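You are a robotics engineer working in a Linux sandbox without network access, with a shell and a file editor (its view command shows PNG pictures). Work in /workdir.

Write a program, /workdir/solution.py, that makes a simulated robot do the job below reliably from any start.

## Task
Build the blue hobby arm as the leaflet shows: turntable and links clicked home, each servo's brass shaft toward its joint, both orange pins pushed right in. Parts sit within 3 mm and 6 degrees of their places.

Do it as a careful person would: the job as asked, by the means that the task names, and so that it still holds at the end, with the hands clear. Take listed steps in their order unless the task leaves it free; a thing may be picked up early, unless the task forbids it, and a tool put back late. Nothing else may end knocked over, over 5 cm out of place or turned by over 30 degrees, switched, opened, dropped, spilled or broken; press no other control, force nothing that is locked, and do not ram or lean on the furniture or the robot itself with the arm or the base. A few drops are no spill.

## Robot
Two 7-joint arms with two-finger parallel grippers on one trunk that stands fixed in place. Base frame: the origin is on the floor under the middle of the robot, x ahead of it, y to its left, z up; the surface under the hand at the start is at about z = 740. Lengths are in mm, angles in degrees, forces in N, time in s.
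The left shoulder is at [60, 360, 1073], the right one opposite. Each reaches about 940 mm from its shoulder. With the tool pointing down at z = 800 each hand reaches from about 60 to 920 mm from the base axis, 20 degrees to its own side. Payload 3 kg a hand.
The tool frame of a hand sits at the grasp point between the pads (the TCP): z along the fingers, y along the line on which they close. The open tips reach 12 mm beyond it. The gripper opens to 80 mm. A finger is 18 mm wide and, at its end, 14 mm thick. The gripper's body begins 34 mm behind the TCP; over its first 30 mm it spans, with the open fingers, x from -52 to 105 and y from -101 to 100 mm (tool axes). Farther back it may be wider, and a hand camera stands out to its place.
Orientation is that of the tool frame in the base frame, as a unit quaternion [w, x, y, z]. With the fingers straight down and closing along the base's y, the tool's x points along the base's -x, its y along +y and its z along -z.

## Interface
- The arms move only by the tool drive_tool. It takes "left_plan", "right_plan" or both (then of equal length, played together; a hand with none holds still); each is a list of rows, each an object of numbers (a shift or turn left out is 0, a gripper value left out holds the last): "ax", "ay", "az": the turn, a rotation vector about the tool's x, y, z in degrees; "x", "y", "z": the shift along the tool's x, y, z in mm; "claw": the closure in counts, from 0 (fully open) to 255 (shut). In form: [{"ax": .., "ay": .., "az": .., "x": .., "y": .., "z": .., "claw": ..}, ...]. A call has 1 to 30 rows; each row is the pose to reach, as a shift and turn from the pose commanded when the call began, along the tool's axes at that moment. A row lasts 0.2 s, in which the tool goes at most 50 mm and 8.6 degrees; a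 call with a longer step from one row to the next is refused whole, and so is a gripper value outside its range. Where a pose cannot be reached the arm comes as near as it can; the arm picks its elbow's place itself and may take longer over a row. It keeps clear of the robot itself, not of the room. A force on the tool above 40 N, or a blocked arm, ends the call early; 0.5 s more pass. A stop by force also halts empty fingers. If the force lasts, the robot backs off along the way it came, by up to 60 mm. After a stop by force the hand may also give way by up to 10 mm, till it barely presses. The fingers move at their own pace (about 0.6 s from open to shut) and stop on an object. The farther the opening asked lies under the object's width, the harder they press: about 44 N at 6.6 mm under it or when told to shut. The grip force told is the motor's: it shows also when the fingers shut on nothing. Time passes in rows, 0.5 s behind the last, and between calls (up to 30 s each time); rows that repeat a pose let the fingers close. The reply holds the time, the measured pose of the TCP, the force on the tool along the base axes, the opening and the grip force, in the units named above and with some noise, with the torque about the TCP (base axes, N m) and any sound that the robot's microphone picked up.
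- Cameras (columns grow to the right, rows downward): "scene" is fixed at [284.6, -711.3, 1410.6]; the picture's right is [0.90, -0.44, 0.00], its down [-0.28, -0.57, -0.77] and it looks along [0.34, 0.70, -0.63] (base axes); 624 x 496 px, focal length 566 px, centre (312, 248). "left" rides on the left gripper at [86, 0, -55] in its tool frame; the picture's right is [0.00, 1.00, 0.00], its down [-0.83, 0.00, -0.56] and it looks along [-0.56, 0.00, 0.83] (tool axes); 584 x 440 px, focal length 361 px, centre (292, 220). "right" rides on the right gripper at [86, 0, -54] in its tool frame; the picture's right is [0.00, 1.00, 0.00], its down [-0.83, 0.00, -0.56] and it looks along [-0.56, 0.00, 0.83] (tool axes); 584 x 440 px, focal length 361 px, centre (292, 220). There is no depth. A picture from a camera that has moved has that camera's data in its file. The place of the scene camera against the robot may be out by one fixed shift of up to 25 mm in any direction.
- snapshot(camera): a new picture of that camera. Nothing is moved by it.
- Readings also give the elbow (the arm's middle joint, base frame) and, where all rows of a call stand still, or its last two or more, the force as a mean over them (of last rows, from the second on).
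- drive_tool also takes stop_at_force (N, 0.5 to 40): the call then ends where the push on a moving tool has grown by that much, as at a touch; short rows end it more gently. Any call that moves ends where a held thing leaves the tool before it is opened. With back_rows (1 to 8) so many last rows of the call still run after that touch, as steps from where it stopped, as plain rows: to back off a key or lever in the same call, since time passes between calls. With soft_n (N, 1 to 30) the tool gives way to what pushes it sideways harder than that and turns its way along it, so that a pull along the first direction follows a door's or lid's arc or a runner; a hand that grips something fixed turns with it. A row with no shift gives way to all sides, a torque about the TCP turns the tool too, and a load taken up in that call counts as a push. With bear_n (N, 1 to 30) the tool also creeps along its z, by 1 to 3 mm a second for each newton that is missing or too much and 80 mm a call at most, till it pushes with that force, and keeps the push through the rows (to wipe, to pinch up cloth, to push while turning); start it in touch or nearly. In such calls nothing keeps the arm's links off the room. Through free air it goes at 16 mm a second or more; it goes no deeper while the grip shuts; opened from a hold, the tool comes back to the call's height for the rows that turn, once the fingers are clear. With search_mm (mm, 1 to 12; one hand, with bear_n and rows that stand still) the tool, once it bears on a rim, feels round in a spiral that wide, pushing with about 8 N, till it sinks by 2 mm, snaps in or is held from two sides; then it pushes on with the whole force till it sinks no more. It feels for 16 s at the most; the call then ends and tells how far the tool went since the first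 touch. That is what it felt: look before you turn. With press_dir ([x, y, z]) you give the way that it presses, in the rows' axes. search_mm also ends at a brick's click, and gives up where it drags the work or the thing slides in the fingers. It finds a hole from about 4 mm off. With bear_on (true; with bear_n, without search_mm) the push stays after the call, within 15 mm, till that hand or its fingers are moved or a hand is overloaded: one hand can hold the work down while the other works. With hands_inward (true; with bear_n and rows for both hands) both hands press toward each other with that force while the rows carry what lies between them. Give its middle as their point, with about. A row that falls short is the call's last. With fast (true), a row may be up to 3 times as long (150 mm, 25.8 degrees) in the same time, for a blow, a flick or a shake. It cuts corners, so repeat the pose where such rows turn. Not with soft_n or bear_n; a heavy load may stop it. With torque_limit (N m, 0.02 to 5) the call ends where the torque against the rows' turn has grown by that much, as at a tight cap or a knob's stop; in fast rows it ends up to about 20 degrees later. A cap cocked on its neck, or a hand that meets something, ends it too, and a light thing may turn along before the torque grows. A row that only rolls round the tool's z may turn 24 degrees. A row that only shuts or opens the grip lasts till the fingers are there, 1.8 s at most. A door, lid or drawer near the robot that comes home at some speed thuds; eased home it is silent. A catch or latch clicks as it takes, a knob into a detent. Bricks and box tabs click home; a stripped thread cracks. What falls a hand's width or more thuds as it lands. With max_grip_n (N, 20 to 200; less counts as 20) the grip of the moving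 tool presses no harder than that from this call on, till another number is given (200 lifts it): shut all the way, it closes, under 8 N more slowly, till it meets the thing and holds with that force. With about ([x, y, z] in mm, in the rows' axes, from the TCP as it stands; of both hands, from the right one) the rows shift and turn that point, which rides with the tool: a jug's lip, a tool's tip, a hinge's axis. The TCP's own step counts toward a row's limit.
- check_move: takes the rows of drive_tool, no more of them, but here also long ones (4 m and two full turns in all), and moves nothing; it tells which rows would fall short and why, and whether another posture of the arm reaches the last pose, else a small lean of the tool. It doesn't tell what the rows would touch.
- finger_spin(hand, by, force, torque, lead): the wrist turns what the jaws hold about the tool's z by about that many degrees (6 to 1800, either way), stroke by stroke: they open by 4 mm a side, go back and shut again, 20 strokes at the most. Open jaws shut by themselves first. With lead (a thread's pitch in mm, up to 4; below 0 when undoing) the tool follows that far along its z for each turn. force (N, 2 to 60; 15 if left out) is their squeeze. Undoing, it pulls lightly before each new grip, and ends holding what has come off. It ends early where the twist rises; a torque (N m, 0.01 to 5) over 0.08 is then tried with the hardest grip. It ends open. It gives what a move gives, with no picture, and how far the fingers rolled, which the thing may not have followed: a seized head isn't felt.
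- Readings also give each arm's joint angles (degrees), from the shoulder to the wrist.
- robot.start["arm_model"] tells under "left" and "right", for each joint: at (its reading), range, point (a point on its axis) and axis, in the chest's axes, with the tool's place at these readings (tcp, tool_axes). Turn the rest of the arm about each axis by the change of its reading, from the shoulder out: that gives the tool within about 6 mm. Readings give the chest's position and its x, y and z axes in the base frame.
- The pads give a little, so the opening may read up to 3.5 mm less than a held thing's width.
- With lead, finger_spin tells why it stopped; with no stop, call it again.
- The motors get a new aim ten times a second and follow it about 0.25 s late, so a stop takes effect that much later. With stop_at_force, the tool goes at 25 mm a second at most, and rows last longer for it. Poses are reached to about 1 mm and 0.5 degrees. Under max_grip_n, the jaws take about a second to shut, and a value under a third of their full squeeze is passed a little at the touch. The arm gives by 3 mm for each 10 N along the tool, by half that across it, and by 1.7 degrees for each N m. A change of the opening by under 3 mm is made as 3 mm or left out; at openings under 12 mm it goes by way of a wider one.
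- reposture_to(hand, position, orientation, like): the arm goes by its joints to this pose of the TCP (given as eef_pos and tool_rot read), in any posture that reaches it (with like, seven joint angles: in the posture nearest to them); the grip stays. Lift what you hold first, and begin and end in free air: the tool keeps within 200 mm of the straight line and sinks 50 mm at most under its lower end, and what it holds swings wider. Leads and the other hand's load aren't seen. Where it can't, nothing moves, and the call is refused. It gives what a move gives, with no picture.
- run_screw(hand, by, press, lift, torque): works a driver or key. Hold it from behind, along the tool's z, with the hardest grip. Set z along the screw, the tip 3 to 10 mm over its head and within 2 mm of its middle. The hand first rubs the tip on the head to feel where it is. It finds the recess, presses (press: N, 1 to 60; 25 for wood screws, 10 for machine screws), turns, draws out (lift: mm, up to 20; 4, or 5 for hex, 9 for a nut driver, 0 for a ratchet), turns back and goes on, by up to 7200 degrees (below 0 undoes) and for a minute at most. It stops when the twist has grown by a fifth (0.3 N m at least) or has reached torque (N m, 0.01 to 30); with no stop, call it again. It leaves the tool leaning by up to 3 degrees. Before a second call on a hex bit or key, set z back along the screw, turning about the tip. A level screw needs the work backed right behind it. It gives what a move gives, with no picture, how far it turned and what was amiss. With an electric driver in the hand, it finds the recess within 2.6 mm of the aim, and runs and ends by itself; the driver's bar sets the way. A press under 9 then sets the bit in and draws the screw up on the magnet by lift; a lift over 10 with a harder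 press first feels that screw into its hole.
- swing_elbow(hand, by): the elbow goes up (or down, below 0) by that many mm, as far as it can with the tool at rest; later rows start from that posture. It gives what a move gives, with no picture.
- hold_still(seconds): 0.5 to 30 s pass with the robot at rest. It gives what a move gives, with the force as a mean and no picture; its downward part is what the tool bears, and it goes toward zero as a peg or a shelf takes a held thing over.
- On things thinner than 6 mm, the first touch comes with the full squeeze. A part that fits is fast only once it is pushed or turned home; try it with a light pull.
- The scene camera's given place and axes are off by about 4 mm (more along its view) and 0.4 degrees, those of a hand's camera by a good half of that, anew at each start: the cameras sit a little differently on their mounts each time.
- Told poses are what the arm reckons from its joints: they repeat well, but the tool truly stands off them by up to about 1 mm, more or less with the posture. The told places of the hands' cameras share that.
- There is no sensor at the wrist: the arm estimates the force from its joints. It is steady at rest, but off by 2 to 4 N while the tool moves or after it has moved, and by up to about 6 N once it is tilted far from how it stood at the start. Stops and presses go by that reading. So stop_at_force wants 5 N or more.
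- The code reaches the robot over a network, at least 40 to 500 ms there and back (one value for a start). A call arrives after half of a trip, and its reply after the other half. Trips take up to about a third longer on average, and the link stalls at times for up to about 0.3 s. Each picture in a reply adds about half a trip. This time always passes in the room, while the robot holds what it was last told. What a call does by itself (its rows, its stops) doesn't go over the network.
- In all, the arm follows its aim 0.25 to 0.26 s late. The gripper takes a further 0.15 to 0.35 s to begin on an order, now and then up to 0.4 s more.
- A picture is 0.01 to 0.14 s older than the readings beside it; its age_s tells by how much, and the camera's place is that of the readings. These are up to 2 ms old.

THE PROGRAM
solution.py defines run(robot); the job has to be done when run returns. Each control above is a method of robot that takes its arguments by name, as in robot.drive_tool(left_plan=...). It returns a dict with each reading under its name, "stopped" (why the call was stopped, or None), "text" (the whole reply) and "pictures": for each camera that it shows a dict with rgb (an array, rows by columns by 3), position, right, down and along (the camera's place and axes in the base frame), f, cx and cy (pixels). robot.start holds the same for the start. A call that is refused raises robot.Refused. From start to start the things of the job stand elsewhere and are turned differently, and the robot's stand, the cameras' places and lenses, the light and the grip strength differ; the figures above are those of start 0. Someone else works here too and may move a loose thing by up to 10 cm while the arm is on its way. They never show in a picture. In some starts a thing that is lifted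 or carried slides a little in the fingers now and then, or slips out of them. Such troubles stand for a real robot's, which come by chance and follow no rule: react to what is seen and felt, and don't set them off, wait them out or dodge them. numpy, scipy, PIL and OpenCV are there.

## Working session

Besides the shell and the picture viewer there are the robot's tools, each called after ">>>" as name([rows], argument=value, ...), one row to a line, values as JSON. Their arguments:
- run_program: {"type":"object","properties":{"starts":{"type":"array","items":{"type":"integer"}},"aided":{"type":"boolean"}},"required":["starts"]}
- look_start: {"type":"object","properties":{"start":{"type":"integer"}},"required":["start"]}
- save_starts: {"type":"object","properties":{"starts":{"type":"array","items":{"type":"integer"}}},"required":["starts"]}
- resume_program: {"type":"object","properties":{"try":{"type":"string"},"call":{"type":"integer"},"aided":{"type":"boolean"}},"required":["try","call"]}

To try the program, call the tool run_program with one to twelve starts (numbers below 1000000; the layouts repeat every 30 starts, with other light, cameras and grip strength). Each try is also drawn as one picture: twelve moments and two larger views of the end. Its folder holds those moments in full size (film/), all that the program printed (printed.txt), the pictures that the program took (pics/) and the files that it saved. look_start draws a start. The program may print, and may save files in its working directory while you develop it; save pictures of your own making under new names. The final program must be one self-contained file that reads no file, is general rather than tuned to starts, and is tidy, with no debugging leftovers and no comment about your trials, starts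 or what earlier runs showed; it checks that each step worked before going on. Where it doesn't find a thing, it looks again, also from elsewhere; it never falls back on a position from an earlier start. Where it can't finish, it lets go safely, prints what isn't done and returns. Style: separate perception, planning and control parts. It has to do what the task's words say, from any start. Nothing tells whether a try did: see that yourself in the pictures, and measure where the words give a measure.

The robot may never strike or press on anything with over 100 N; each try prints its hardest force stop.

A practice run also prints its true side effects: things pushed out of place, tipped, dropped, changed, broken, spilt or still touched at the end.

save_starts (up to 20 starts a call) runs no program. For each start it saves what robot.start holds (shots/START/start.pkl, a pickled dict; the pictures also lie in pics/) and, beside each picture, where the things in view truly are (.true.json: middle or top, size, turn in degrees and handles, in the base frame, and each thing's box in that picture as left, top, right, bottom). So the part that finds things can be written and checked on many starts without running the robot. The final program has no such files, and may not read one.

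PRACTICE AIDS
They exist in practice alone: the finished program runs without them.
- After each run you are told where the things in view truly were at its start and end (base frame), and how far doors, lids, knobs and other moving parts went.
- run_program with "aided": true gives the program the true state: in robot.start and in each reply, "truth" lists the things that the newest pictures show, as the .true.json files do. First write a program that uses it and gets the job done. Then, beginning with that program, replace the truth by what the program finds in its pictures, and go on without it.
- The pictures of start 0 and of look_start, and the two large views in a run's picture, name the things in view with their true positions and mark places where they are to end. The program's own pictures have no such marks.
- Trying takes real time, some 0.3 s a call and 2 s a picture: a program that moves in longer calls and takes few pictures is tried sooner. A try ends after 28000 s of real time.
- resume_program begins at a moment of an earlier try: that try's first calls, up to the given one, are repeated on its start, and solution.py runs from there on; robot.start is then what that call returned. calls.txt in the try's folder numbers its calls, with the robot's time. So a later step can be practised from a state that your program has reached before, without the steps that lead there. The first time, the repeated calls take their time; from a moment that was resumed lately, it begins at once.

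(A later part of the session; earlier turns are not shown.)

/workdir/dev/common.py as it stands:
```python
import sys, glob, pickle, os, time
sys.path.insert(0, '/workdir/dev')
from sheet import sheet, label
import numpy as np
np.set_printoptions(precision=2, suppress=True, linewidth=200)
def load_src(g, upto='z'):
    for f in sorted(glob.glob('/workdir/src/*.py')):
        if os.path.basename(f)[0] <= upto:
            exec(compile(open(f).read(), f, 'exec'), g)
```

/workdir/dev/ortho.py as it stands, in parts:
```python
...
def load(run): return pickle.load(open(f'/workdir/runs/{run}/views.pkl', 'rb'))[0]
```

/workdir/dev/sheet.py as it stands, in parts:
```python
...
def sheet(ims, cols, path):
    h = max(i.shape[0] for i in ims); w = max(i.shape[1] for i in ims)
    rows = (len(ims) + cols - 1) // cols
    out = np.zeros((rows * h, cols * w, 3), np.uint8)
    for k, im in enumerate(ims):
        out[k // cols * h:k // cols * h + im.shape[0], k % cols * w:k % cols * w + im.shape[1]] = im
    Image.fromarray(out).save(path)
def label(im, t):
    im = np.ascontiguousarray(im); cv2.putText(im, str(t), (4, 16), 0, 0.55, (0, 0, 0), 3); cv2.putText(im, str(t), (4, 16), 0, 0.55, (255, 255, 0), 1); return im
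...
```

>>> run_program(starts=[2,29], aided=true)

```text
start 2: the program ran to its end; ended at 77 s after 45 calls; force stops 0; side effects: none; picture: runs/010_start2/film.png
truly, at the start (base frame, mm): base motor middle [674.0, 278.0, 755.0], turned 89.0 degrees; ring bearing middle [607.0, 220.0, 745.0], turned -90.0 degrees; large servo middle [767.0, 144.0, 760.0], turned 14.0 degrees; small servo middle [524.0, 27.0, 752.0], turned -10.0 degrees; gripper palm middle [548.0, -277.0, 756.0], turned 4.0 degrees; gripper finger middle [566.0, 74.0, 749.0], turned 142.0 degrees; gripper finger middle [549.0, -98.0, 749.0], turned -156.0 degrees; joint pin middle [644.0, -24.0, 748.0], turned -75.0 degrees; joint pin middle [582.0, 12.0, 748.0], turned -60.0 degrees; turntable middle [851.0, 222.0, 766.0], turned 82.0 degrees; upper arm link middle [854.0, 96.0, 759.0], turned 13.0 degrees; forearm link middle [851.0, -119.0, 750.0], turned -88.0 degrees; finger stand middle [665.0, -205.0, 747.0], turned -90.0 degrees; target cup middle [645.0, -360.0, 762.0], turned 90.0 degrees; screw pack middle [655.0, 495.0, 748.0], turned -98.0 degrees; link stand middle [808.0, -111.0, 753.0], turned -103.0 degrees
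truly, at the end (base frame, mm): base motor middle [674.0, 278.0, 755.0], turned 89.0 degrees; ring bearing middle [607.0, 220.0, 745.0], turned -90.0 degrees; large servo middle [767.0, 144.0, 760.0], turned 14.0 degrees; small servo middle [524.0, 27.0, 752.0], turned -10.0 degrees; gripper palm middle [548.0, -277.0, 756.0], turned 4.0 degrees; gripper finger middle [566.0, 74.0, 749.0], turned 142.0 degrees; gripper finger middle [549.0, -98.0, 749.0], turned -156.0 degrees; joint pin middle [644.0, -24.0, 748.0], turned -75.0 degrees; joint pin middle [582.0, 12.0, 748.0], turned -60.0 degrees; turntable middle [851.0, 222.0, 766.0], turned 82.0 degrees; upper arm link middle [854.0, 96.0, 759.0], turned 13.0 degrees; forearm link middle [851.0, -119.0, 750.0], turned -88.0 degrees
truly, parts that move: white spares box right front ear turns from 90 (shut) to 0 (open) degrees: -0 at the start, -0 to -0 on the way, -0 at the end
skip left 780 -70

start 29: the program ran to its end; ended at 88 s after 45 calls; force stops 0; side effects: none; picture: runs/010_start29/film.png
truly, at the start (base frame, mm): base motor middle [436.0, 48.0, 755.0], turned 37.0 degrees; ring bearing middle [441.0, -199.0, 745.0], turned -46.0 degrees; large servo middle [753.0, -4.0, 760.0], turned 44.0 degrees; small servo middle [522.0, -123.0, 752.0], turned -76.0 degrees; gripper palm middle [618.0, -429.0, 756.0], turned 112.0 degrees; gripper finger middle [331.0, -179.0, 749.0], turned -147.0 degrees; gripper finger middle [625.0, -263.0, 749.0], turned -66.0 degrees; joint pin middle [499.0, -80.0, 748.0], turned -118.0 degrees; joint pin middle [544.0, -180.0, 748.0], turned -96.0 degrees; turntable middle [647.0, 34.0, 766.0], turned 91.0 degrees; upper arm link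 middle [679.0, -75.0, 759.0], turned 102.0 degrees; forearm link middle [734.0, -148.0, 753.0], turned 153.0 degrees; finger stand middle [565.0, -355.0, 747.0], turned -90.0 degrees; target cup middle [545.0, -510.0, 762.0], turned 90.0 degrees; screw pack middle [555.0, 345.0, 748.0], turned -98.0 degrees; grease tin middle [675.0, 350.0, 748.0], turned -80.0 degrees
truly, at the end (base frame, mm): base motor middle [436.0, 48.0, 755.0], turned 37.0 degrees; ring bearing middle [441.0, -199.0, 745.0], turned -46.0 degrees; large servo middle [753.0, -4.0, 760.0], turned 44.0 degrees; small servo middle [522.0, -123.0, 752.0], turned -76.0 degrees; gripper palm middle [618.0, -429.0, 756.0], turned 112.0 degrees; gripper finger middle [331.0, -179.0, 749.0], turned -147.0 degrees; gripper finger middle [625.0, -263.0, 749.0], turned -66.0 degrees; joint pin middle [499.0, -80.0, 748.0], turned -118.0 degrees; joint pin middle [544.0, -180.0, 748.0], turned -96.0 degrees; turntable middle [647.0, 34.0, 766.0], turned 91.0 degrees; upper arm link middle [679.0, -75.0, 759.0], turned 102.0 degrees; forearm link middle [734.0, -148.0, 753.0], turned 153.0 degrees; white spares box inner wall middle [461.0, 560.0, 741.0], turned to -0.0 degrees (shut 90.0, open 0.0); white spares box wall top middle [490.0, 560.0, 741.0], turned to -0.0 degrees (shut 90.0, open 0.0); target cup middle [545.0, -590.0, 762.0], turned 90.0 degrees; target cup middle [545.0, -510.0, 762.0], turned 90.0 degrees
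truly, parts that move: white spares box inner wall turns from 90 (shut) to 0 (open) degrees: -0 at the start, -0 to -0 on the way, -0 at the end; white spares box wall top turns from 90 (shut) to 0 (open) degrees: -0 at the start, -0 to -0 on the way, -0 at the end; white spares box front wall turns from 90 (shut) to 0 (open) degrees: -0 at the start, -0 to -0 on the way, -0 at the end; white spares box right front ear turns from 90 (shut) to 0 (open) degrees: -0 at the start, -0 to -0 on the way, -0 at the end; white spares box right side turns from 90 (shut) to 0 (open) degrees: -0 at the start, -0 to -0 on the way, -0 at the end; white spares box right back ear turns from 90 (shut) to 0 (open) degrees: 0 at the start, 0 to 0 on the way, 0 at the end
skip left 780 -70
```

```bash
cd /workdir && cat > dev/ssheet.py <<'E'
from common import *
d=pickle.load(open(sys.argv[1]+'/survey.pkl','rb'))
ims=[label(p['rgb'][::-1,::-1].copy(),f'{i} {n} {h}') for i,(n,h,p) in enumerate(d['views']) if n=='survey']
import cv2
sheet([cv2.resize(i,None,fx=.8,fy=.8,interpolation=cv2.INTER_AREA) for i in ims],4,'/workdir/m.png')
E
python3 dev/ssheet.py runs/010_start29
```

```text
(no output)
```

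View /workdir/m.png

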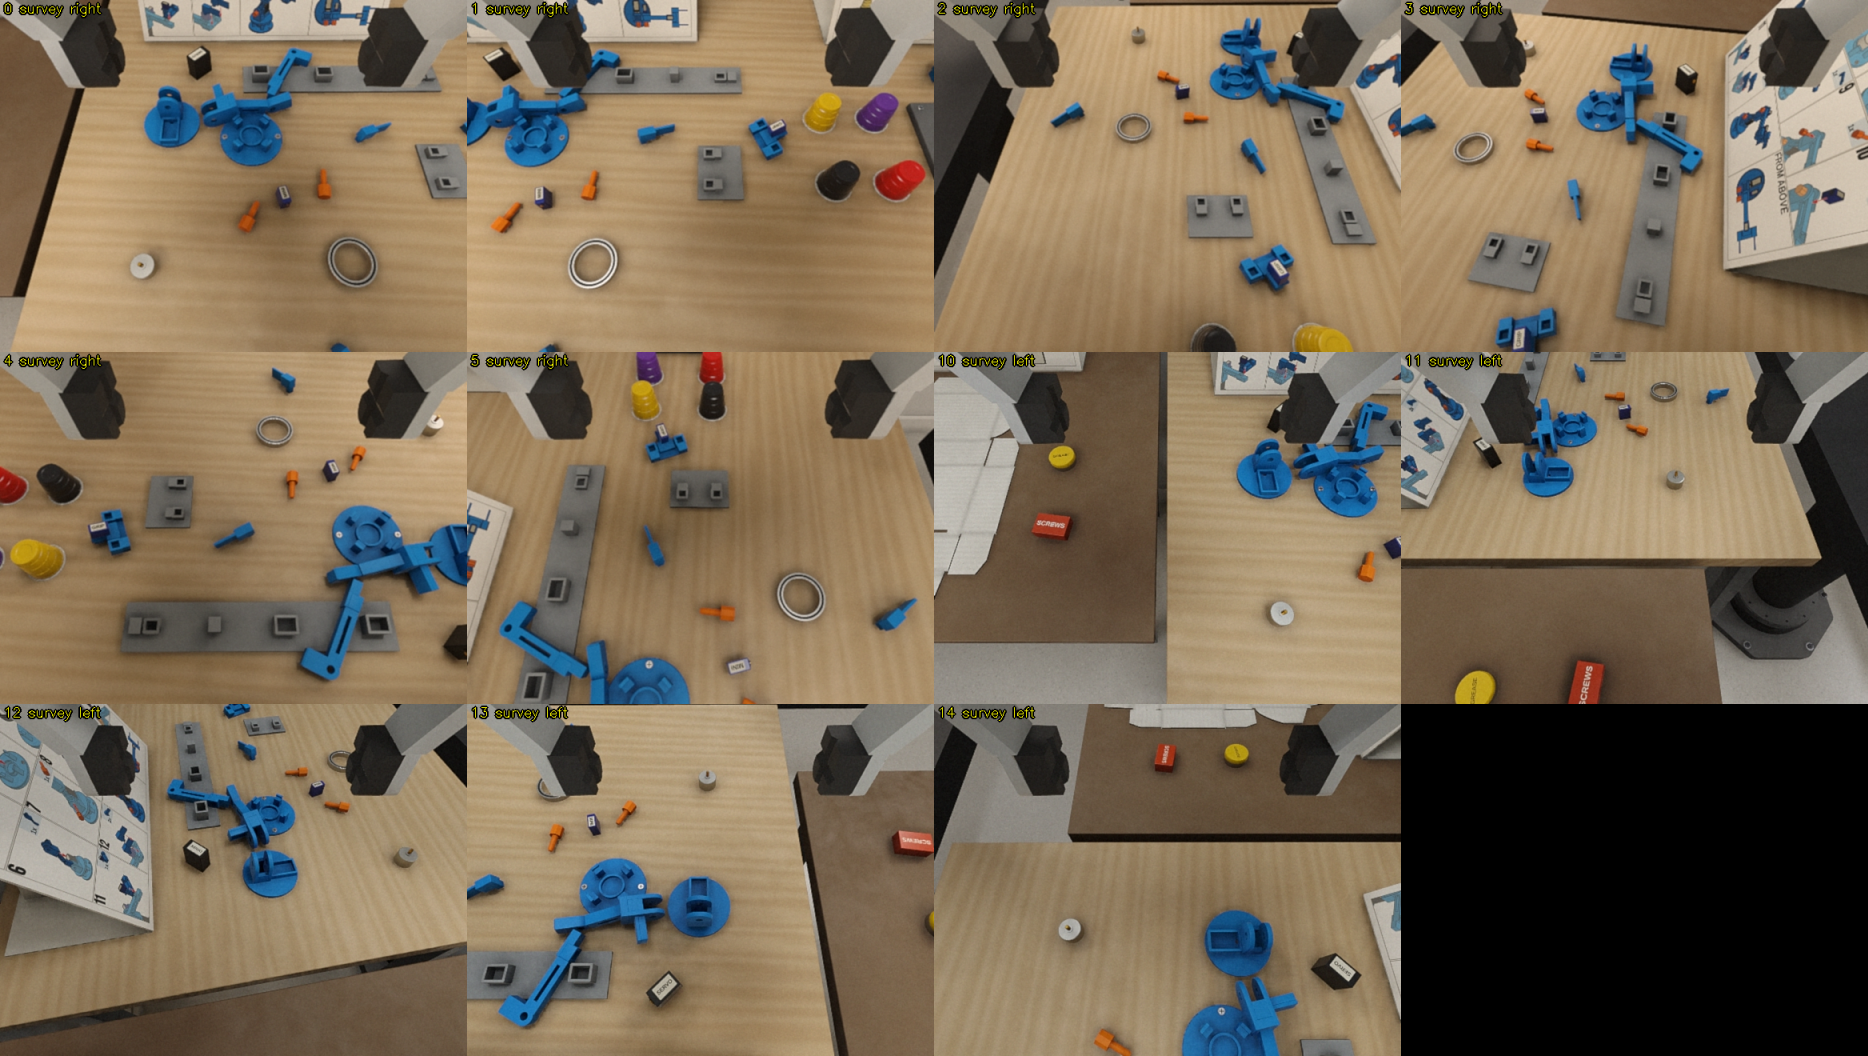

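```bash
cd /workdir && ls -la . src dev runs | head -120 && wc -l src/* dev/*.py
```

```text
.:
total 9680
drwxr-xr-x  8 agent agent    4096 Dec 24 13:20 .
drwxr-xr-x 22 root  root     4096 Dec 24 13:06 ..
drwxr-xr-x  2 agent agent    4096 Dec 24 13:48 dev
-rw-r--r--  1 agent agent 2387872 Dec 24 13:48 m.png
-rw-r--r--  1 agent agent  566222 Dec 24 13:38 m2.png
-rw-r--r--  1 agent agent 1354601 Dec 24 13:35 m3.png
-rw-r--r--  1 agent agent 5521394 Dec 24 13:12 m_scene.png
drwxr-xr-x  2 agent agent    4096 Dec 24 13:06 pics
drwxr-xr-x 20 agent agent    4096 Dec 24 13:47 runs
drwxr-xr-x 32 agent agent    4096 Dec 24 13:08 shots
-rw-r--r--  1 agent agent   41829 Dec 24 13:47 solution.py
drwxr-xr-x  2 agent agent    4096 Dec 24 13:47 src
drwxr-xr-x  3 agent agent    4096 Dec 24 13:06 start0

dev:
total 96
drwxr-xr-x 2 agent agent 4096 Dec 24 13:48 .
drwxr-xr-x 8 agent agent 4096 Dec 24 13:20 ..
-rw-r--r-- 1 agent agent 3139 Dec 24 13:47 collect.py
-rw-r--r-- 1 agent agent  362 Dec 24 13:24 common.py
-rw-r--r-- 1 agent agent 1516 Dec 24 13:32 eyes.pkl
-rw-r--r-- 1 agent agent 1395 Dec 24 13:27 f_base.py
-rw-r--r-- 1 agent agent 1486 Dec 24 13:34 f_fore.py
-rw-r--r-- 1 agent agent 1577 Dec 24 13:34 f_palm.py
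-rw-r--r-- 1 agent agent 1983 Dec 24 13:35 f_small.py
-rw-r--r-- 1 agent agent 1499 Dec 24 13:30 f_turn.py
-rw-r--r-- 1 agent agent 1865 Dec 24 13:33 f_upper.py
-rw-r--r-- 1 agent agent 7866 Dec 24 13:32 fitdims.py
-rw-r--r-- 1 agent agent 1832 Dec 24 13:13 lib0.py
-rw-r--r-- 1 agent agent 7203 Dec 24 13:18 lib1.py
-rw-r--r-- 1 agent agent 1613 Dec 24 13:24 ortho.py
-rw-r--r-- 1 agent agent 1312 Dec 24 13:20 sheet.py
-rw-r--r-- 1 agent agent  294 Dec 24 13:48 ssheet.py
-rw-r--r-- 1 agent agent  731 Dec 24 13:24 t1.py
-rw-r--r-- 1 agent agent  998 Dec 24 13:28 t2.py
-rw-r--r-- 1 agent agent 1662 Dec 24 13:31 t3.py
-rw-r--r-- 1 agent agent  689 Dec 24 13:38 t4.py
-rw-r--r-- 1 agent agent  705 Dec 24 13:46 t5.py

runs:
total 80
drwxr-xr-x 20 agent agent 4096 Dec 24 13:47 .
drwxr-xr-x  8 agent agent 4096 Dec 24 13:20 ..
drwxr-xr-x  3 agent agent 4096 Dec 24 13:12 003_start3
drwxr-xr-x  4 agent agent 4096 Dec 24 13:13 004_start0
drwxr-xr-x  4 agent agent 4096 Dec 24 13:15 005_start26
drwxr-xr-x  4 agent agent 4096 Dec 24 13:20 006_start25
drwxr-xr-x  4 agent agent 4096 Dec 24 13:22 007_start25
drwxr-xr-x  4 agent agent 4096 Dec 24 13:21 007_start27
drwxr-xr-x  4 agent agent 4096 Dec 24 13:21 007_start29
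drwxr-xr-x  4 agent agent 4096 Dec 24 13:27 008_start0
drwxr-xr-x  4 agent agent 4096 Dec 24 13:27 008_start14
drwxr-xr-x  4 agent agent 4096 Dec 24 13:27 008_start22
drwxr-xr-x  4 agent agent 4096 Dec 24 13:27 008_start25
drwxr-xr-x  4 agent agent 4096 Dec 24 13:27 008_start27
drwxr-xr-x  4 agent agent 4096 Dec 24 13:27 008_start29
drwxr-xr-x  4 agent agent 4096 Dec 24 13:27 008_start3
drwxr-xr-x  4 agent agent 4096 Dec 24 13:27 008_start9
drwxr-xr-x  4 agent agent 4096 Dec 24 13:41 009_start25
drwxr-xr-x  4 agent agent 4096 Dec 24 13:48 010_start2
drwxr-xr-x  4 agent agent 4096 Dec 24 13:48 010_start29

src:
total 52
drwxr-xr-x 2 agent agent  4096 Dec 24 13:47 .
drwxr-xr-x 8 agent agent  4096 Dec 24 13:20 ..
-rw-r--r-- 1 agent agent   520 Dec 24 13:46 a_head.py
-rw-r--r-- 1 agent agent 12172 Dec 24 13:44 b_geometry.py
-rw-r--r-- 1 agent agent  9971 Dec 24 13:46 c_kit.py
-rw-r--r-- 1 agent agent  4046 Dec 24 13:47 d_view.py
-rw-r--r-- 1 agent agent 11981 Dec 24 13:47 g_arm.py
   15 src/a_head.py
  275 src/b_geometry.py
  207 src/c_kit.py
   87 src/d_view.py
  223 src/g_arm.py
   52 dev/collect.py
    9 dev/common.py
   22 dev/f_base.py
   19 dev/f_fore.py
   22 dev/f_palm.py
   24 dev/f_small.py
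   27 dev/f_turn.py
   25 dev/f_upper.py
  134 dev/fitdims.py
   44 dev/lib0.py
  150 dev/lib1.py
   24 dev/ortho.py
   22 dev/sheet.py
    5 dev/ssheet.py
   15 dev/t1.py
   14 dev/t2.py
   25 dev/t3.py
    8 dev/t4.py
   11 dev/t5.py
 1459 total
```

```bash
cd /workdir && cat src/a_head.py src/b_geometry.py src/c_kit.py
```

```text
"""Builds the blue hobby arm of the leaflet with a two-armed robot.

The file has five parts: geometry, the kit's shapes, perception, planning and
control. Lengths are in mm, forces in N and angles in degrees unless a name
says otherwise. A pose is a 4 x 4 matrix.
"""
import math
from functools import cached_property, lru_cache

import cv2
import numpy as np
from scipy import ndimage
from scipy.sparse.csgraph import dijkstra
from scipy.spatial import ConvexHull, cKDTree
from scipy.spatial.transform import Rotation


# ============================================================== GEOMETRY

X, Y, Z = np.eye(3)


def unit(v):
    v = np.asarray(v, float)
    return v / np.maximum(np.linalg.norm(v, axis=-1, keepdims=True), 1e-12)


def pose(rotation=None, position=(0, 0, 0)):
    out = np.eye(4)
    if rotation is not None:
        out[:3, :3] = rotation
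    out[:3, 3] = position
    return out


def shift(*offset):
    return pose(None, np.ravel(offset))


def turn(axis, degrees):
    return pose(Rotation.from_rotvec(unit(axis) * math.radians(degrees)).as_matrix())


def inverse(poses):
    out = np.zeros_like(poses)
    back = np.swapaxes(poses[..., :3, :3], -1, -2)
    out[..., :3, :3] = back
    out[..., :3, 3] = -(back @ poses[..., :3, 3:])[..., 0]
    out[..., 3, 3] = 1
    return out


def apply(poses, points):
    """Points moved by one pose (n x 3) or by each of m poses (m x n x 3)."""
    return points @ np.swapaxes(poses[..., :3, :3], -1, -2) + poses[..., None, :3, 3]


def nudged(start, step, centre):
    """A pose shifted by step[:3] and turned about a centre by step[3:] (radians)."""
    spin = Rotation.from_rotvec(step[3:]).as_matrix()
    return pose(spin, centre - spin @ centre + step[:3]) @ start


def angle_between(a, b):
    """The turn from one pose to another."""
    trace = (a[..., :3, :3] * b[..., :3, :3]).sum((-1, -2))
    return np.degrees(np.arccos(np.clip((trace - 1) / 2, -1, 1)))


def blend(a, b, share):
    """The pose that lies a share of the straight way from a to b."""
    spin = Rotation.from_matrix(a[:3, :3].T @ b[:3, :3]).as_rotvec()
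    return pose(a[:3, :3] @ Rotation.from_rotvec(spin * share).as_matrix(),
                a[:3, 3] + (b[:3, 3] - a[:3, 3]) * share)


def spread(points, count):
    """Indices of so many of the points, as far apart as can be."""
    chosen, distance = [0], np.full(len(points), np.inf)
    while len(chosen) < min(count, len(points)):
        distance = np.minimum(distance, np.linalg.norm(points - points[chosen[-1]], axis=1))
        chosen.append(int(distance.argmax()))
    return np.array(chosen)


def circle(radius, count, phase=0.0):
    angles = (np.arange(count) + phase) * 2 * np.pi / count
    return radius * np.stack([np.cos(angles), np.sin(angles)], 1)


def lifted(outline, height):
    return np.column_stack([outline, np.full(len(outline), float(height))])


class Solid:
    """A convex body between two parallel outlines, with the lines that it shows."""

    def __init__(self, bottom, top, colour, lines=(), barrels=()):
        self.bottom, self.top, self.colour = bottom, top, colour
        self.lines, self.barrels = list(lines), list(barrels)
        along = np.roll(bottom, -1, 0) - bottom
        up = unit(np.cross(along[0], along[1]))
        self.normals = np.vstack([unit(np.cross(along, top - bottom)), -up, up])
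        self.offsets = (self.normals * np.vstack([bottom, bottom[:1], top[:1]])).sum(1)

    def moved(self, frame):
        return Solid(apply(frame, self.bottom), apply(frame, self.top), self.colour,
                     [apply(frame, line) for line in self.lines],
                     [(apply(frame, ends), radius) for ends, radius in self.barrels])

    def faces(self):
        count = len(self.bottom)
        sides = [np.array([self.bottom[i], self.bottom[(i + 1) % count],
                           self.top[(i + 1) % count], self.top[i]]) for i in range(count)]
        return sides + [self.bottom, self.top]


def closed(points):
    return np.vstack([points, points[:1]])


def prism(outline, low, high, colour):
    bottom, top = lifted(outline, low), lifted(outline, high)
    lines = [closed(bottom), closed(top)] + [np.array(pair) for pair in zip(bottom, top)]
    return [Solid(bottom, top, colour, lines)]


def box(xs, ys, zs, colour):
    """A box; each extent is a pair of limits or a width about the origin."""
    (x0, x1), (y0, y1), (z0, z1) = [sorted(e) if np.ndim(e) else (-e / 2, e / 2) for e in (xs, ys, zs)]
    return prism(np.array([[x0, y0], [x1, y0], [x1, y1], [x0, y1]], float), z0, z1, colour)


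def rim(radius, height):
    return closed(lifted(circle(radius, 72), height))


def rod(radius, low, high, colour, tip_radius=None, sides=16):
    tip = radius if tip_radius is None else tip_radius
    barrels = [(np.array([low * Z, high * Z]), radius)] if tip_radius is None else []
    return [Solid(lifted(circle(radius, sides), low), lifted(circle(tip, sides), high), colour,
                  [rim(radius, low), rim(tip, high)], barrels)]


def tube(inner, outer, low, high, colour, sides=16):
    near, far = circle(inner / math.cos(math.pi / sides), sides), circle(outer, sides)
    outlines = [np.array([near[i - 1], far[i - 1], far[i], near[i]]) for i in range(sides)]
    solids = [Solid(lifted(outline, low), lifted(outline, high), colour) for outline in outlines]
    solids[0].lines = [rim(radius, height) for radius in (inner, outer) for height in (low, high)]
    solids[0].barrels = [(np.array([low * Z, high * Z]), outer)]
    return solids


def walls(outer_x, outer_y, inner_x, inner_y, zs, colour):
    """The four walls of a socket."""
    ox, oy, ix, iy = [e if np.ndim(e) else (-e / 2, e / 2) for e in (outer_x, outer_y, inner_x, inner_y)]
    return (box((ox[0], ix[0]), oy, zs, colour) + box((ix[1], ox[1]), oy, zs, colour)
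            + box(ix, (oy[0], iy[0]), zs, colour) + box(ix, (iy[1], oy[1]), zs, colour))


def placed(frame, solids):
    return [solid.moved(frame) for solid in solids]


UPRIGHT = pose(np.array([X, Z, -Y]).T)


def plate(outline, ys, colour):
    """A plate between two values of y, from its outline in x and z."""
    return placed(UPRIGHT, prism(np.array(outline, float), -max(ys), -min(ys), colour))


def cheek(width, low, centre, ys, colour, hole_colour):
    """An upright plate with a round top and a pin hole in its middle."""
    arc = circle(width / 2, 24)[:13] + (0, centre)
    body = plate(np.vstack([[(-width / 2, low), (width / 2, low)], arc]), ys, colour)
    hole = placed(shift(0, 0, centre) @ UPRIGHT, rod(4.4, -max(ys) - 0.02, -min(ys) + 0.02, hole_colour, sides=8))
    body[0].lines, hole[0].barrels = body[0].lines[:4], []
    return body + hole


class Shape:
    """A rigid thing: a union of convex solids."""

    def __init__(self, solids):
        self.solids = solids
        self.normals = np.vstack([s.normals for s in solids]).astype(np.float32)
        self.offsets = np.concatenate([s.offsets for s in solids]).astype(np.float32)
        self.firsts = np.cumsum([0] + [len(s.offsets) for s in solids[:-1]])
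        self.corners = np.vstack([np.vstack([s.bottom, s.top]) for s in solids])
        self.low, self.high = self.corners.min(0), self.corners.max(0)
        self.centre = (self.low + self.high) / 2
        self.radius = np.linalg.norm(self.corners - self.centre, axis=1).max()
        self.segments = np.vstack([np.stack([line[:-1], line[1:]], 1) for s in solids for line in s.lines])
        self.barrels = [barrel for s in solids for barrel in s.barrels]

    def depths(self, points):
        """How far each point lies outside each solid (below 0: inside)."""
        above = points.astype(np.float32) @ self.normals.T - self.offsets
        return np.maximum.reduceat(above, self.firsts, axis=1)

    def depth(self, points):
        return self.depths(points).min(1)

    def gap(self, points, limit):
        """Like depth, but no more than the limit, which makes it much faster."""
        out = np.full(points.shape[:-1], limit, np.float32)
        near = ((points > self.low - limit) & (points < self.high + limit)).all(-1)
        close = points[near]
        if len(close):
            batches = np.array_split(close, len(close) // 20000 + 1)
            out[near] = np.minimum(np.concatenate([self.depth(batch) for batch in batches]), limit)
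        return out

    def hits(self, eye, points, shrink=0.0):
        """Where the rays from the eye first enter the shape, as shares of the
        way to the points (inf: nowhere), and which solid they enter."""
        gap = self.offsets - np.float32(shrink) - self.normals @ eye.astype(np.float32)
        rate = (points - eye).astype(np.float32) @ self.normals.T
        rate[np.abs(rate) < 1e-6] = 1e-6
        share = gap / rate
        enter = np.maximum.reduceat(np.where(rate < 0, share, np.float32(0)), self.firsts, axis=1)
        leave = np.minimum.reduceat(np.where(rate > 0, share, np.float32(np.inf)), self.firsts, axis=1)
        enter[enter >= leave] = np.inf
        return enter.min(1), enter.argmin(1)

    @cached_property
    def crease_marks(self):
        """Points about 1.5 mm apart on the real creases: segment numbers and shares."""
        lengths = np.linalg.norm(self.segments[:, 1] - self.segments[:, 0], axis=1)
        ends = np.cumsum(lengths)
        at = np.arange(0.75, ends[-1], 1.5)
        index = np.searchsorted(ends, at)
        share = 1 - (ends[index] - at) / lengths[index]
        points, tangents = self.on_segments(index, share)
        side = unit(np.cross(tangents, [0.53, 0.31, 0.79]))
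        around = circle(0.45, 24, 0.5)
        probes = points[:, None] + around[:, :1] * side[:, None] + around[:, 1:] * np.cross(tangents, side)[:, None]
        depths = np.vstack([self.depths(part) for part in np.array_split(probes.reshape(-1, 3), 24)])
        inside = (depths.min(1) < 0).reshape(-1, 24)
        colours = np.array([s.colour for s in self.solids])[depths.argmin(1)].reshape(-1, 24)
        filled = inside.sum(1)
        two_colours = np.where(inside, colours, -1).max(1) != np.where(inside, colours, 99).min(1)
        real = (filled < 23) & ((np.abs(filled - 12) > 1) | two_colours)
        for i, j in sorted(cKDTree(points).query_pairs(0.8)):
            if real[i] and abs(tangents[i] @ tangents[j]) > 0.9:
                real[j] = False
        return index[real], share[real]

    def on_segments(self, index, share):
        start, end = self.segments[index, 0], self.segments[index, 1]
        return start + (end - start) * share[:, None], unit(end - start)

    @cached_property
    def creases(self):
        return self.on_segments(*self.crease_marks)

    def contours(self, eye):
        """Points and tangents of the lines along which round walls turn away from the eye."""
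        points, tangents = [np.zeros((0, 3))], [np.zeros((0, 3))]
        for (start, end), radius in self.barrels:
            axis = unit(end - start)
            out = eye - start - axis * ((eye - start) @ axis)
            near = min(radius / max(np.linalg.norm(out), 1e-6), 1.0)
            count = int(np.linalg.norm(end - start) / 1.5 + 0.25)
            spine = start + (end - start) * ((np.arange(count) + 0.5) / max(count, 1))[:, None]
            for sign in (-1, 1):
                side = near * unit(out) + sign * math.sqrt(1 - near ** 2) * np.cross(axis, unit(out))
                points.append(spine + radius * side)
                tangents.append(np.tile(axis, (count, 1)))
        return np.vstack(points), np.vstack(tangents)

    def skin(self, spacing):
        """Points on the outer surface, about so far apart, with normals and colours."""
        points, normals, colours = [], [], []
        for solid in self.solids:
            for face, normal in zip(solid.faces(), solid.normals):
                u = unit(face[1] - face[0])
                axes = np.array([u, np.cross(normal, u)])
                flat = (face - face[0]) @ axes.T
                ticks = [lo + (hi - lo) * (np.arange(n) + 0.5) / n for lo, hi in zip(flat.min(0), flat.max(0))
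                         for n in [max(1, round((hi - lo) / spacing))]]
                grid = face[0] + np.stack(np.meshgrid(*ticks), -1).reshape(-1, 2) @ axes
                grid = grid[(grid @ solid.normals.T - solid.offsets).max(1) < 1e-3]
                points.append(grid)
                normals.append(np.tile(normal, (len(grid), 1)))
                colours.append(np.full(len(grid), solid.colour))
        points, normals, colours = np.vstack(points), np.vstack(normals), np.concatenate(colours)
        outer = self.depth(points + 0.2 * normals) > 0
        return points[outer], normals[outer], colours[outer]


# ================================================= THE KIT AND THE HANDS
# In a part's own frame z is up, x is the way that the finished arm points and
# y runs along the pins. A pin's own z runs from its head to its tip.

TABLE = 740.0
WOOD, BLUE, NAVY, BLACK, ORANGE, GREY, WHITE, BRASS, METAL, OTHER = range(10)


class Kind:
    """A sort of thing. A site is a place for the pads: (middle, closing axis, width, cost)."""

    def __init__(self, name, solids, sites=(), turns=1, upright=False):
        self.name, self.shape, self.sites, self.upright = name, Shape(solids), sites, upright
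        self.symmetries = np.array([turn(Z, 360 * i / turns) for i in range(turns)])

    @cached_property
    def skin(self):
        return self.shape.skin(max(2.5, self.shape.radius / 25))

    @cached_property
    def mass_centre(self):
        inner = np.random.default_rng(0).uniform(self.shape.low, self.shape.high, (20000, 3))
        return inner[self.shape.depth(inner) < 0].mean(0)

    @cached_property
    def rests(self):
        """The poses in which it can lie on a level top at z = 0, as it is used first."""
        corners, centre = self.shape.corners, self.mass_centre
        faces = np.unique(ConvexHull(corners).equations.round(3), axis=0)
        ups, apart = [Z], [6]
        for face in faces[np.argsort(-(faces[:, :3] @ centre + faces[:, 3]))]:
            foot = centre - face[:3] * (face[:3] @ centre + face[3])
            stable = (faces[:, :3] @ foot + faces[:, 3]).max() < 0.02
            alike = self.symmetries[:, :3, :3] @ -face[:3] @ np.array(ups).T > np.cos(np.radians(apart))
            if stable and not alike.any() and not self.upright:
                ups.append(-face[:3])
                apart.append(22)
        turned = [pose(Rotation.align_vectors([Z], [up])[0].as_matrix()) for up in ups]
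        return np.array([shift(0, 0, -apply(rest, corners)[:, 2].min()) @ rest for rest in turned])


def base_solids():
    solids = rod(45.9, 0, 4.2, BLUE, sides=32) + tube(14.6, 17.4, 4, 10.9, BLUE)
    post = box((23.05, 33.3), 11.8, (4, 19.9), BLUE) + box((29.7, 33.3), 11.8, (19.9, 23.8), BLUE)
    for angle in (45, 135, 225, 315):
        solids += placed(turn(Z, angle), post)
    for x in (-39, 39):
        solids += placed(shift(x, 0, 0), rod(3.8, 4, 6.8, METAL, sides=8))
    return solids


def clevis(floor):
    """Two cheeks with the socket for a link's tenon between them."""
    solids = []
    for side in (-1, 1):
        solids += cheek(31.7, floor, floor + 30, (side * 7.47, side * 12.88), BLUE, OTHER)
        solids += box((side * 10.47, side * 15.85), 14.94, (floor, floor + 17.85), BLUE)
    return solids


def tenon():
    body, hole = cheek(19.85, 0.6, 30, (-6.9, 6.9), BLUE, OTHER)
    return [body, hole]


def slotted(length, slot, width):
    """A beam along z with a slot through it."""
    solids = box(width, 13.8, (0, slot[0]), BLUE)
    for side in (-1, 1):
        solids += box((side * 2.28, side * width / 2), 13.8, slot, BLUE)
    return solids + (box(width, 13.8, (slot[1], length), BLUE) if length > slot[1] else [])


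def turntable_solids():
    return (rod(41.8, 0.2, 5.8, BLUE, sides=32) + placed(shift(0, -15.82, 0), clevis(5.9))
            + walls(26.8, (-3, 38.25), 21.05, (0.38, 35.4), (5.8, 14.75), BLUE))


def upper_arm_solids():
    head = (box(31.7, 25.76, (79.05, 88), BLUE) + clevis(88) + box(18.6, (12.88, 42.8), (95.1, 98), BLUE)
            + walls(18.6, (12.88, 42.8), 13.05, (16.03, 39.98), (98, 106.85), BLUE))
    beam = placed(shift(3.1, 0, 40) @ turn(Y, 27.85), slotted(50, (11.9, 50), 16.65))
    return tenon() + beam + placed(shift(28, 0, 0), head)


def forearm_solids():
    beam = placed(shift(5, 0, 31.05) @ turn(Y, 90), slotted(65.1, (12.9, 57), 15.75))
    wrist = (box(18.35, 16.55, (21.2, 25), BLUE) + walls(18.35, 16.55, 12.9, 10.9, (25, 39), BLUE)
             + box((9.17, 25.45), 16.55, (21.2, 32.95), BLUE))
    return tenon() + beam + placed(shift(79.27, 0, 0), wrist)


def finger_socket(floor, colour):
    return (walls(15.4, 15.4, 9.93, 9.93, (floor, floor + 10), colour)
            + box((7.7, 16.9), 13.7, (floor, floor + 10), colour))


def palm_solids():
    solids = (box(12, 10, (1.5, 14.4), BLUE) + box((-7.9, 10.7), 17.9, (14.4, 18.9), BLUE)
              + box((10.7, 26.45), 23.5, (11.8, 18.9), BLUE) + box((10.65, 35.45), 59.75, (8.1, 11.8), BLUE)
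              + box((-6.85, 15.8), 11.3, (18.9, 36.3), NAVY) + box((-4, 13), 9.3, (35.5, 36.35), WHITE))
    for y in (-22, 22):
        solids += placed(shift(18.55, y, 0), finger_socket(11.8, BLUE))
    return solids


def finger_solids():
    return (box(9, 9, (1.5, 10.1), BLUE) + box((-6.7, 16.75), 12.6, (10.1, 25.3), BLUE)
            + box((16.75, 47.7), 3.7, (10.1, 25.3), BLUE))


def servo_solids(size, label, shaft, colour):
    """A servo with its label on top and its brass shaft toward -y."""
    (width, length, height), (level, radius, out) = size, shaft
    boss = rod(2 * radius, length / 2, length / 2 + 1.2, colour, sides=8)
    return (box(width, length, (0, height), colour) + box(*label, (height - 1, height + 0.05), WHITE)
            + placed(shift(0, 0, level) @ UPRIGHT, boss + rod(radius, length / 2 + 1.2, out, BRASS, sides=8)))


def pin_solids():
    return (prism(circle(7.97 / math.cos(math.pi / 8), 8, 0.5), -16, 0, ORANGE)
            + rod(3.95, 0, 23.2, ORANGE, sides=8) + rod(3.95, 23.2, 25, ORANGE, tip_radius=2.5, sides=8))


def link_stand_solids():
    solids = box(320, 56, (0, 5), GREY) + box((42, 56), 14, (5, 26), GREY) + box((134, 147), 17, (5, 13), GREY)
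    for x, top in ((-132.5, 23), (-30, 21)):
        solids += placed(shift(x, 0, 0), walls(27, 21, 21, 15, (5, top), GREY))
    return solids + placed(shift(122, 0, 0), walls(18.6, 16.8, 13, 11, (5, 15), GREY))


def finger_stand_solids():
    return box(62, 84, (0, 5), GREY) + [solid for y in (-24, 24)
                                        for solid in placed(shift(-15, y, 0), finger_socket(5, GREY))]


BASE = Kind("base", base_solids(), turns=2, upright=True)
LINK_STAND = Kind("link stand", link_stand_solids(), upright=True)
FINGER_STAND = Kind("finger stand", finger_stand_solids(), upright=True)
MOTOR = Kind("base motor",
             rod(13.95, 0, 17.9, METAL) + rod(4.3, 17.9, 19.9, METAL, sides=8) + rod(2.45, 19.9, 29, BRASS, sides=8),
             [((0, 0, 18), Y, 28, 0), ((0, 0, 13), Y, 28, 1)], turns=24)
RING = Kind("ring bearing",
            tube(22, 24, 0, 9.9, METAL) + tube(24, 26.9, 0, 9.9, BLACK) + tube(26.9, 28.85, 0, 9.9, METAL),
            [((0, 0, 11.5), Y, 58, 0)], turns=24)
TURNTABLE = Kind("turntable", turntable_solids(),
                 [((0, -15.8, 36), Y, 26, 0), ((0, -15.8, 42), Y, 26, 0.3), ((0, -15.8, 20), X, 32, 1)])
LARGE_SERVO = Kind("large servo", servo_solids((19.5, 33.5, 39.7), (14.1, (-10, 13.9)), (29.8, 2.8, 19), BLACK),
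                   [((0, 2, 29), X, 20, 0), ((0, 0, 34), X, 20, 0.5), ((0, 0, 22), X, 20, 0.5)])
SMALL_SERVO = Kind("small servo", servo_solids((11.65, 22.75, 23.4), (8.5, (-6.1, 10.1)), (17.5, 1.75, 13.9), NAVY),
                   [((0, 1, 20.5), X, 12, 0), ((0, 0, 14), X, 12, 1)])
UPPER_ARM = Kind("upper arm", upper_arm_solids(),
                 [((x, 0, z), Y, 14, 0) for x, z in ((10, 53), (13.5, 60), (17, 66))]
                 + [((28, 0, z), Y, 26, 0.5) for z in (85, 120)] + [((28, 0, 95), X, 32, 1), ((0, 0, 16), Y, 14, 1),
                                                                   ((0, 0, 16), X, 20, 1)])
FOREARM = Kind("forearm", forearm_solids(),
               [((x, 0, 32), Y, 14, x / 40) for x in (27, 40, 55)] + [((79, 0, 31), Y, 16.6, 2.5)]
               + [((x, 0, 31), Z, 16, x / 40) for x in (28, 42, 58)] + [((96, 0, 27), Z, 12, 3),
                                                                       ((0, 0, 14), X, 20, 1), ((0, 0, 22), Y, 14, 1)])
PALM = Kind("gripper palm", palm_solids(),
            [((2, 0, 33), Y, 11.6, 0), ((4.5, 0, 32), X, 23, 0.5), ((22, 0, 19), Y, 60, 1.5)])
FINGER = Kind("gripper finger", finger_solids(),
              [((3, 0, 21), Y, 13, 0), ((0, 0, 21), Y, 13, 0.3), ((38, 0, 18), Y, 4, 3),
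               ((30, 0, 17.7), Z, 15.5, 2), ((41, 0, 17.7), Z, 15.5, 2.5), ((8, 0, 17.7), Z, 15.5, 2)])
PIN = Kind("joint pin", pin_solids(), [((0, 0, -10), Y, 16, 0), ((-4, 0, -10), Y, 16, 0.2), ((-6, 0, -9), Y, 16, 0.5)],
           turns=8)

PAD_MIDDLE = 2.6


def jaw_solids(opening):
    knee = np.array([(8, -6), (10, -34), (26, -34), (26, -22), (14.5, -4)]) + (opening / 2, 0)
    jaw = (box(17.6, (opening / 2, opening / 2 + 14), (-6.5, 11.7), OTHER)
           + placed(turn(Z, 90), plate(knee, (-10.5, 10.5), OTHER)))
    return jaw + placed(turn(Z, 180), jaw)


def body_solids():
    """The gripper's body with its box, its camera and the wrist behind it."""
    return (plate([(-32, -95), (32, -95), (21, -34), (-21, -34)], (-102, 102), OTHER)
            + box(70, 204, (-155, -95), OTHER) + rod(48, -262, -100, OTHER, sides=8)
            + box((-52, -20), 36, (-82, -44), OTHER) + box((20, 80), 14, (-98, -70), OTHER)
            + plate([(74, -65), (86, -85), (114, -69), (101, -46)], (-15, 15), OTHER))


@lru_cache(None)
def jaw_shape(opening):
    return Shape(jaw_solids(opening))


@lru_cache(None)
def hand_shape(opening):
    return Shape(jaw_solids(opening) + body_solids())


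@lru_cache(None)
def hand_points(opening):
    """Points on a hand, and the room that each of them needs."""
    jaws, body = jaw_shape(opening), Shape(body_solids())
    tips = np.vstack([jaws.corners, jaws.skin(4.5)[0]])
    front, back = np.vstack([body.corners, body.creases[0][::5], body.skin(9)[0]]), body.skin(22)[0]
    front, back = front[front[:, 2] > -62], np.vstack([body.corners, body.creases[0][::12], back])
    back = back[back[:, 2] <= -62]
    room = np.concatenate([np.full(len(part), need) for part, need in ((tips, 1.2), (front, 4), (back, 8))])
    return np.vstack([tips, front, back]).astype(np.float32), room
```

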